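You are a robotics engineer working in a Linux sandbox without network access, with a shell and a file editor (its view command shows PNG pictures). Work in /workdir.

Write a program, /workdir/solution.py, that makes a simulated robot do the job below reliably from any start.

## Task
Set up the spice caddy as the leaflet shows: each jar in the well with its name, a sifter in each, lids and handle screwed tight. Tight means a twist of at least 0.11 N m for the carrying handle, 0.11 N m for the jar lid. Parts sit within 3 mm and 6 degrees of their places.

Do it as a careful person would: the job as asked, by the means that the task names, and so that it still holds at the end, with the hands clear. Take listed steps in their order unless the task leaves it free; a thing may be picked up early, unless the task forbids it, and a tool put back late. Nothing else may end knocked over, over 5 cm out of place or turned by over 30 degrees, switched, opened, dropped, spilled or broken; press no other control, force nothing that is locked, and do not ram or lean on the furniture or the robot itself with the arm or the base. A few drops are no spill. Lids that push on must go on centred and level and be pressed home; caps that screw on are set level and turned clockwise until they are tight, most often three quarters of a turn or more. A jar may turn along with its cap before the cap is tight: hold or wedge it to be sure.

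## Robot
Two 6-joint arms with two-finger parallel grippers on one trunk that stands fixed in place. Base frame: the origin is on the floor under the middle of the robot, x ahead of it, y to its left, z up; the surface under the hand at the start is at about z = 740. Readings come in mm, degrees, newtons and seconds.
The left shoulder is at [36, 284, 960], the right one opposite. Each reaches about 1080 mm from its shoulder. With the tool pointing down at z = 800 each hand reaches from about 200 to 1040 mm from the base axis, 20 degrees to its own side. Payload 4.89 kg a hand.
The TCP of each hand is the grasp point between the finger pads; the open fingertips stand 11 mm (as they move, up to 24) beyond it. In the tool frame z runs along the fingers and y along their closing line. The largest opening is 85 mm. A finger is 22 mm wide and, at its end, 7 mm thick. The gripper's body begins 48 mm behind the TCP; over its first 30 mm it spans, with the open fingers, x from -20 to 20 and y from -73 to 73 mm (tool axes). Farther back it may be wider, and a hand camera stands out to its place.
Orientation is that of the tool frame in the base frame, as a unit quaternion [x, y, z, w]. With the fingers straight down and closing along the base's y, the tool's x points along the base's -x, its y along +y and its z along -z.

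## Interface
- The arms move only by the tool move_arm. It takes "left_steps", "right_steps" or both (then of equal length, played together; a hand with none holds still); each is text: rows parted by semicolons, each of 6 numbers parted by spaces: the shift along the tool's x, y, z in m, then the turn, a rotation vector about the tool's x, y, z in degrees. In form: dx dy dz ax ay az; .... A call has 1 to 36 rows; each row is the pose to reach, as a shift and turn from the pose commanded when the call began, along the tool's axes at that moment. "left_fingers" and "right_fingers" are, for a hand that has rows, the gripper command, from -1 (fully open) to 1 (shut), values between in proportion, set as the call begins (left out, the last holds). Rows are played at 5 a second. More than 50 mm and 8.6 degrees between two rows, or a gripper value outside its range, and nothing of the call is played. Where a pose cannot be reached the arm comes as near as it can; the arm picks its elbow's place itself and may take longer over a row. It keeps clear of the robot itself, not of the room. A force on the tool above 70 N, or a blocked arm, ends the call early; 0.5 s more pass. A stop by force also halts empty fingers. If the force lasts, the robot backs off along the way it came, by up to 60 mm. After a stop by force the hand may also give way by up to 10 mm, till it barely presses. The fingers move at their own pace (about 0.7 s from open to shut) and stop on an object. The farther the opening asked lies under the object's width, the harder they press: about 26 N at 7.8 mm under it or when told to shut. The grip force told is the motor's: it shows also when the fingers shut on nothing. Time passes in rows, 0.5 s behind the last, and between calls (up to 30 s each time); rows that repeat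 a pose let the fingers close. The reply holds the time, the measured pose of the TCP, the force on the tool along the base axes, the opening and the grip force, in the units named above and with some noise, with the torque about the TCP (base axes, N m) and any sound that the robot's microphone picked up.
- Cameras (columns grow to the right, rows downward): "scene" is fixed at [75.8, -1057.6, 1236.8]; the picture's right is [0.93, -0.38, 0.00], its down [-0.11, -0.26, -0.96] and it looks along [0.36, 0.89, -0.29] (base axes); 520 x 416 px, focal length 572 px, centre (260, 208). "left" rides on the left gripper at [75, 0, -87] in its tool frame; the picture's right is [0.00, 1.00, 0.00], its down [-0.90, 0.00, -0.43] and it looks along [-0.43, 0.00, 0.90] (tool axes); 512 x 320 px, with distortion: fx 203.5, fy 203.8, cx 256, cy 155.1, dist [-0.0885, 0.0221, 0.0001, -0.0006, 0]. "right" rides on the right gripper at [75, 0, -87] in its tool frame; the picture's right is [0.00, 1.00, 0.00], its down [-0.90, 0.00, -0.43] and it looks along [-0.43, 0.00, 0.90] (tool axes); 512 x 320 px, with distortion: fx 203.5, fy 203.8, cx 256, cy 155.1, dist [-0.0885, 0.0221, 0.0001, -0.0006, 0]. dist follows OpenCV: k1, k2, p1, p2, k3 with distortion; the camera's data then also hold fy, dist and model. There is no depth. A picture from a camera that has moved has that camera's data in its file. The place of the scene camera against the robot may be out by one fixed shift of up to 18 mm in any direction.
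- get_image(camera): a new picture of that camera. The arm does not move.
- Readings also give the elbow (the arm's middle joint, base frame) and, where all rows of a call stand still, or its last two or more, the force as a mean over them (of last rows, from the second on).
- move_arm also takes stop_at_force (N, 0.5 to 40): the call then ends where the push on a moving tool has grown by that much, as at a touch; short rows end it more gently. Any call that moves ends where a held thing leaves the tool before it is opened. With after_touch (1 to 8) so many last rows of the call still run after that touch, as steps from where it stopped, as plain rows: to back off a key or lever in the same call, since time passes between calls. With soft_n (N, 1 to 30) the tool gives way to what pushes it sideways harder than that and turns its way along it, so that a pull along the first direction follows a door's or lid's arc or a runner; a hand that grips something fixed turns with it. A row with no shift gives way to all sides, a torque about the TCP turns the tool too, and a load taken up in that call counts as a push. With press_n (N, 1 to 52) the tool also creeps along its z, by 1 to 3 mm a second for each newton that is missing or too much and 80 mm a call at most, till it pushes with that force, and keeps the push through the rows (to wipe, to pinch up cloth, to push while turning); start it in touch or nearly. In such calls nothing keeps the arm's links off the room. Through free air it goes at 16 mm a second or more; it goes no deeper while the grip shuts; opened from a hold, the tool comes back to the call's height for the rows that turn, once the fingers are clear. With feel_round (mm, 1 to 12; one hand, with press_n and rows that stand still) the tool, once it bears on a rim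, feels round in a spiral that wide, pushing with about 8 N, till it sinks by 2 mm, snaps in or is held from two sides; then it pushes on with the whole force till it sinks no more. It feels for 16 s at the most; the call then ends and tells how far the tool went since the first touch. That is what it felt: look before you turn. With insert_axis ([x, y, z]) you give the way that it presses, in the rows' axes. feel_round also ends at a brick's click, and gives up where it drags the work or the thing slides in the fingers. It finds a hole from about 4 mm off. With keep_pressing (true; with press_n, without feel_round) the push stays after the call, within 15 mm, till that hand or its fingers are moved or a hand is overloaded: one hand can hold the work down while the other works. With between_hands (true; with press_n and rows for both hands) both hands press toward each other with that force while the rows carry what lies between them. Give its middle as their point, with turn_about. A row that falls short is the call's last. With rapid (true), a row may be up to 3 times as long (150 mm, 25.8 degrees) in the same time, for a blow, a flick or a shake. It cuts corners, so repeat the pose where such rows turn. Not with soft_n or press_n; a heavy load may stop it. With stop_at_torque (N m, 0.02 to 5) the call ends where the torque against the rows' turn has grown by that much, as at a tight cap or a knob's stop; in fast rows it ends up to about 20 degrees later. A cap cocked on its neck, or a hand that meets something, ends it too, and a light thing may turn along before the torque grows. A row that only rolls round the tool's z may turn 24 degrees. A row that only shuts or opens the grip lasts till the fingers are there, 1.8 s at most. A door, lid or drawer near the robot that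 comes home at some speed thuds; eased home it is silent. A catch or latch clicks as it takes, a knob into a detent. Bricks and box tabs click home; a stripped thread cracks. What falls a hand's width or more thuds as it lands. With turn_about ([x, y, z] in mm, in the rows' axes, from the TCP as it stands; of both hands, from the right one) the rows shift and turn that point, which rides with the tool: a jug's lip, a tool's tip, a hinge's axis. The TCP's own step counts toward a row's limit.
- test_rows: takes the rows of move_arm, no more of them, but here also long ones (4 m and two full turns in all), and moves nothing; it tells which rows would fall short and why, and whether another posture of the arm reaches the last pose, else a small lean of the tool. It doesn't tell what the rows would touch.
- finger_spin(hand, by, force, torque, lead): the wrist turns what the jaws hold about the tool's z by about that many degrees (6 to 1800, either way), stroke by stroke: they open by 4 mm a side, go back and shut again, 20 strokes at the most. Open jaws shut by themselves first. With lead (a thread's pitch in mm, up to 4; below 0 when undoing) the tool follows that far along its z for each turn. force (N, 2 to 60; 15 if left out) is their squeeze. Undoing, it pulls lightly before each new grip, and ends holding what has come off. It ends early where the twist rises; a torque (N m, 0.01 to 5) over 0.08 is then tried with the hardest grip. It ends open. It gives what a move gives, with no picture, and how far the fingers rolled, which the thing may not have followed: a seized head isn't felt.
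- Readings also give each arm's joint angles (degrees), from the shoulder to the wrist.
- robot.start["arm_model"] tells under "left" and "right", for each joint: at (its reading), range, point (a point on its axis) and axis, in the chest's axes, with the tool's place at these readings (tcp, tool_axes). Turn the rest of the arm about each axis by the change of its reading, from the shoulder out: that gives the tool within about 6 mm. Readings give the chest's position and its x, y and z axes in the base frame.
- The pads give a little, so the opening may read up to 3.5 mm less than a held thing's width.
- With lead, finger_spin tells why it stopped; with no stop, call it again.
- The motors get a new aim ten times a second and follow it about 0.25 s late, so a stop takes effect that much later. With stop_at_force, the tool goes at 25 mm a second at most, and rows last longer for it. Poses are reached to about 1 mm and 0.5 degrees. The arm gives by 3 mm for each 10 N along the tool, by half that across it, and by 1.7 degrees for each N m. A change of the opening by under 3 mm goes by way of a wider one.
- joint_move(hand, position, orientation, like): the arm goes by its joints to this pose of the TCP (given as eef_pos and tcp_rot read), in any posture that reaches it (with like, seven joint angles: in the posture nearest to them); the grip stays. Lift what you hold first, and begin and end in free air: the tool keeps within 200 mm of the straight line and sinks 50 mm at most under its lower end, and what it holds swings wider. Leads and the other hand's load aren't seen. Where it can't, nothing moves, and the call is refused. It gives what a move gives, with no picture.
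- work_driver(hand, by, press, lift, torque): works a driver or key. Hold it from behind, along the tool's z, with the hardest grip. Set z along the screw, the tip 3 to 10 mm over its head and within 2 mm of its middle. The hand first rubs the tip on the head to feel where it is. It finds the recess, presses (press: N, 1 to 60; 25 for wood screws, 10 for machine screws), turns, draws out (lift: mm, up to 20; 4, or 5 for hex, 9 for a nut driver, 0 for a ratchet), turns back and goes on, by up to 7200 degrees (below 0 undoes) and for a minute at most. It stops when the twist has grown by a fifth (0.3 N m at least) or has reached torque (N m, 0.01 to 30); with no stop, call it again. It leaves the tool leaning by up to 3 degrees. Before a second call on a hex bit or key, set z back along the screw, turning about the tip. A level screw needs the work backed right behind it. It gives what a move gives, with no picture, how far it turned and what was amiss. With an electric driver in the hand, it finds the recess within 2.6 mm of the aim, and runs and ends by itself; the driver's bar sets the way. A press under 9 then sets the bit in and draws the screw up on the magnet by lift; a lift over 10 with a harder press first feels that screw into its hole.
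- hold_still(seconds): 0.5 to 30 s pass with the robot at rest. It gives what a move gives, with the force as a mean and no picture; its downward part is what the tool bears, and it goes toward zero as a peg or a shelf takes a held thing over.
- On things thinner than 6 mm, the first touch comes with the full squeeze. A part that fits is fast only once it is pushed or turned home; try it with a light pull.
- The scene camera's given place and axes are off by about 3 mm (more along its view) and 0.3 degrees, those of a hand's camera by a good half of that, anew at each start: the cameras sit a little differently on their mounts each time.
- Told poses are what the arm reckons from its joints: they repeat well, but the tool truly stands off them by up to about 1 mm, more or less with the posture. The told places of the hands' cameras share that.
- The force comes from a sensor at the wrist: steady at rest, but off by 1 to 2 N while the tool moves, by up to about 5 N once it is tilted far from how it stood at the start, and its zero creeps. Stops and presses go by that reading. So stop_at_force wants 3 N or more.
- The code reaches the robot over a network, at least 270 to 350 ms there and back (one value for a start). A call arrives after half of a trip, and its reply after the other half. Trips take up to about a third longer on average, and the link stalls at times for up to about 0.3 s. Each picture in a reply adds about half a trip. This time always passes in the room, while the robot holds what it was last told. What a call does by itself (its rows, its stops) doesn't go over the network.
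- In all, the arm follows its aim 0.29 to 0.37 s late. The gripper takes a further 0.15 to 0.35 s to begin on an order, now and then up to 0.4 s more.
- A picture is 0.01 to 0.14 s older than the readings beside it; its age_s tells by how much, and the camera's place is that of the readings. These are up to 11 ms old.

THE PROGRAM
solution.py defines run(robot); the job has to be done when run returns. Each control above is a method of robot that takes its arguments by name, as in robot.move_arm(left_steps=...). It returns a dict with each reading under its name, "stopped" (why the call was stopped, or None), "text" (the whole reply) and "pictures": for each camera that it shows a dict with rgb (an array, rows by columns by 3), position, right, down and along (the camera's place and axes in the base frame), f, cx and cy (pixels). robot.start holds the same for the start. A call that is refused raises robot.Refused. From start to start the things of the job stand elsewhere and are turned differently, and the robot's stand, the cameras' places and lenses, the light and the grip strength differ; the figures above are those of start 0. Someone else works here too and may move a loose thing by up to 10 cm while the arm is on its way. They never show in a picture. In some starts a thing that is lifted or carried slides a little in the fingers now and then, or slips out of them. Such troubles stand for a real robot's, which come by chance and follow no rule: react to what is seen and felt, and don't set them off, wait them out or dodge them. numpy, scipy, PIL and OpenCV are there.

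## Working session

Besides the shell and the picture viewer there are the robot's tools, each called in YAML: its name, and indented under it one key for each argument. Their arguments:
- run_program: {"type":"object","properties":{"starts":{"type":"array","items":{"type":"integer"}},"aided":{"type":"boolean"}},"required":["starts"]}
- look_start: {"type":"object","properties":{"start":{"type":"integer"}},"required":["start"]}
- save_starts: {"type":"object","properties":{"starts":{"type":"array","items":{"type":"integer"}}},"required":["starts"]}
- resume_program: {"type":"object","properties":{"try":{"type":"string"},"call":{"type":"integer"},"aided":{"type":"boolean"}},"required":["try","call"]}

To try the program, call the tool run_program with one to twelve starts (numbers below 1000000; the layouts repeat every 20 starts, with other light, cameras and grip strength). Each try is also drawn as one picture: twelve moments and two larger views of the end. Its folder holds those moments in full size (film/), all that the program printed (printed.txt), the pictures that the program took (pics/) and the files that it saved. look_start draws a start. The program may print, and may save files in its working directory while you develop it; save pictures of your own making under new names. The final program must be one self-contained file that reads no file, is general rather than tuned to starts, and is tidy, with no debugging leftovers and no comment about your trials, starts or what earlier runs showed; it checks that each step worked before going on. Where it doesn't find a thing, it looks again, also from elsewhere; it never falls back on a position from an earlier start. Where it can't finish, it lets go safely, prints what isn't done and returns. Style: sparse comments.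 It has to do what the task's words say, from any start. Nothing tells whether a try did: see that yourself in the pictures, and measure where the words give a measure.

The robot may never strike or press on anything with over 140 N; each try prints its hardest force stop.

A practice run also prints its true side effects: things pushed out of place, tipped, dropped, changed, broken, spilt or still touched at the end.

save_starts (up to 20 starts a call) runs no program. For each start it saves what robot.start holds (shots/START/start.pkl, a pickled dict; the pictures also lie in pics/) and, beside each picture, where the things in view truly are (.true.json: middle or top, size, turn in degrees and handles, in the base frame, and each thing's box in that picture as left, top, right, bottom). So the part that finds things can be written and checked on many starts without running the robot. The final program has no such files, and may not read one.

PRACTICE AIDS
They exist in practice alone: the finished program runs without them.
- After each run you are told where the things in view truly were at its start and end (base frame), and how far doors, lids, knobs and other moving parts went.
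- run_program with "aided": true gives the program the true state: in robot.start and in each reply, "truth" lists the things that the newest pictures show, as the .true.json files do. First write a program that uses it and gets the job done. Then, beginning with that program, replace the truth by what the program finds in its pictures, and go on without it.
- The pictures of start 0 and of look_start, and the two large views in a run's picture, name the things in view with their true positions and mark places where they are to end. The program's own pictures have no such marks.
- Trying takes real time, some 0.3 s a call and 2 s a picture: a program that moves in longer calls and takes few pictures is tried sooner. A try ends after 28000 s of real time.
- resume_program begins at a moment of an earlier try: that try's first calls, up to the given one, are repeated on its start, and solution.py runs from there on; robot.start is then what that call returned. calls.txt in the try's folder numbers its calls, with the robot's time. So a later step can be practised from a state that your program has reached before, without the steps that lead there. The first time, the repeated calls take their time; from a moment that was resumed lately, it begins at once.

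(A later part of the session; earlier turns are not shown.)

View /workdir/pics/ends_033.png

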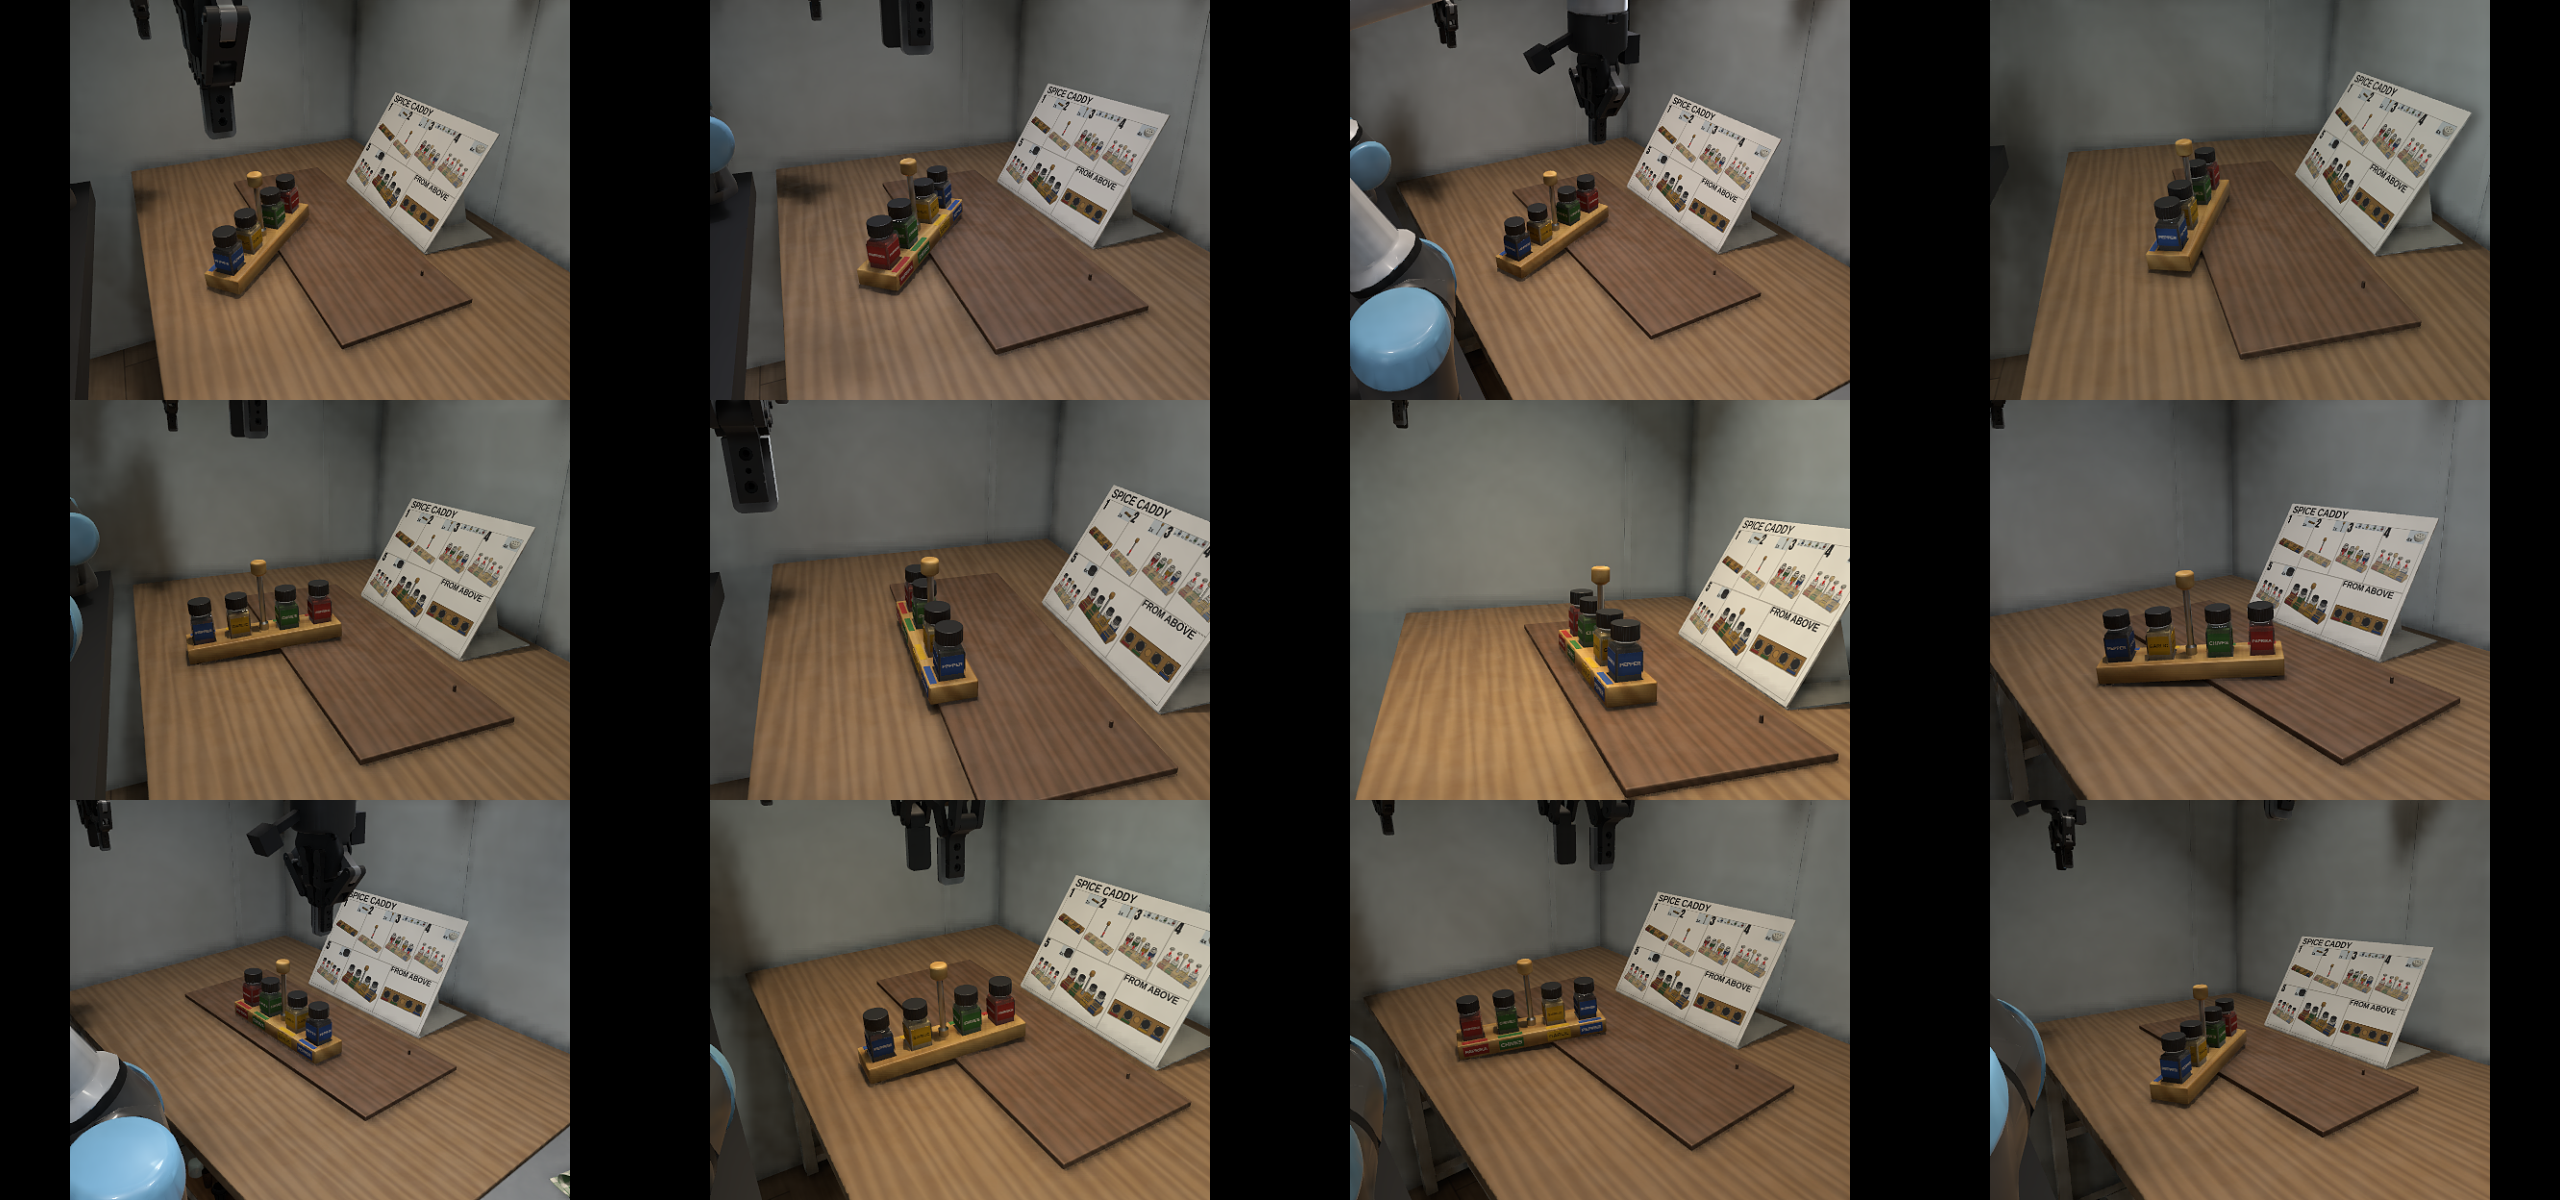

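```bash
cd /workdir; for d in runs/023_start* runs/028_start*; do l=$(tail -1 $d/printed.txt); case "$l" in "The spice caddy is set up.") ;; *) echo "== $d"; sort $d/printed.txt | uniq -c | cut -c1-170;; esac; done; python3 -c "import ast;ast.parse(open('solution.py').read());print('ok')"
```

```text
== runs/023_start61
      1 Not done: put a sifter in the pepper jar; set a lid on the pepper jar; tighten the lid of the garlic jar; tighten the lid of the pepper jar; set a lid on the chiv
      1 Setback: a jar has lost its sifter.
      1 Setback: the chives jar slipped out of the fingers.
      1 Setback: the pepper jar slipped out of the fingers.
      1 Setback: the right arm was stopped (stopped in row 4 (right hand): the force on the tool passed its limit at 105 N (the readings are from after the stop); the com
      2 Setback: the right arm was stopped (stopped in row 4 (right hand): the force on the tool passed its limit at 111 N (the readings are from after the stop); the com
      6 Setback: the right arm was stopped (stopped in row 4 (right hand): the force on the tool passed its limit at 70 N (the readings are from after the stop); the comm
      1 Setback: the right arm was stopped (stopped in row 4 (right hand): the force on the tool passed its limit at 78 N (the readings are from after the stop); the comm
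      1 Setback: the right arm was stopped (stopped in row 8 (right hand): the force on the tool passed its limit at 70 N (the readings are from after the stop); the comm
== runs/023_start65
      1 Not done: put a sifter in the paprika jar; set a lid on the garlic jar; set a lid on the pepper jar; tighten the lid of the garlic jar; tighten the lid of the pep
      1 Setback: the handle slipped out of the fingers.
      9 Setback: the sifter could not be reached.
      1 Setback: the sifter does not stay in one place.
      1 Setback: the sifter slipped out of the fingers.
== runs/028_start107
      1 Not done: set a lid on the paprika jar; tighten the lid of the paprika jar.
      1 Setback: the fingers met something beside the lid.
     10 Setback: the lid was not found.
== runs/028_start109
      1 Not done: put a sifter in the paprika jar; set a lid on the garlic jar; set a lid on the pepper jar; tighten the lid of the garlic jar; tighten the lid of the pep
     12 Setback: the sifter could not be reached.
      1 Setback: the sifter slipped out of the fingers.
ok
```

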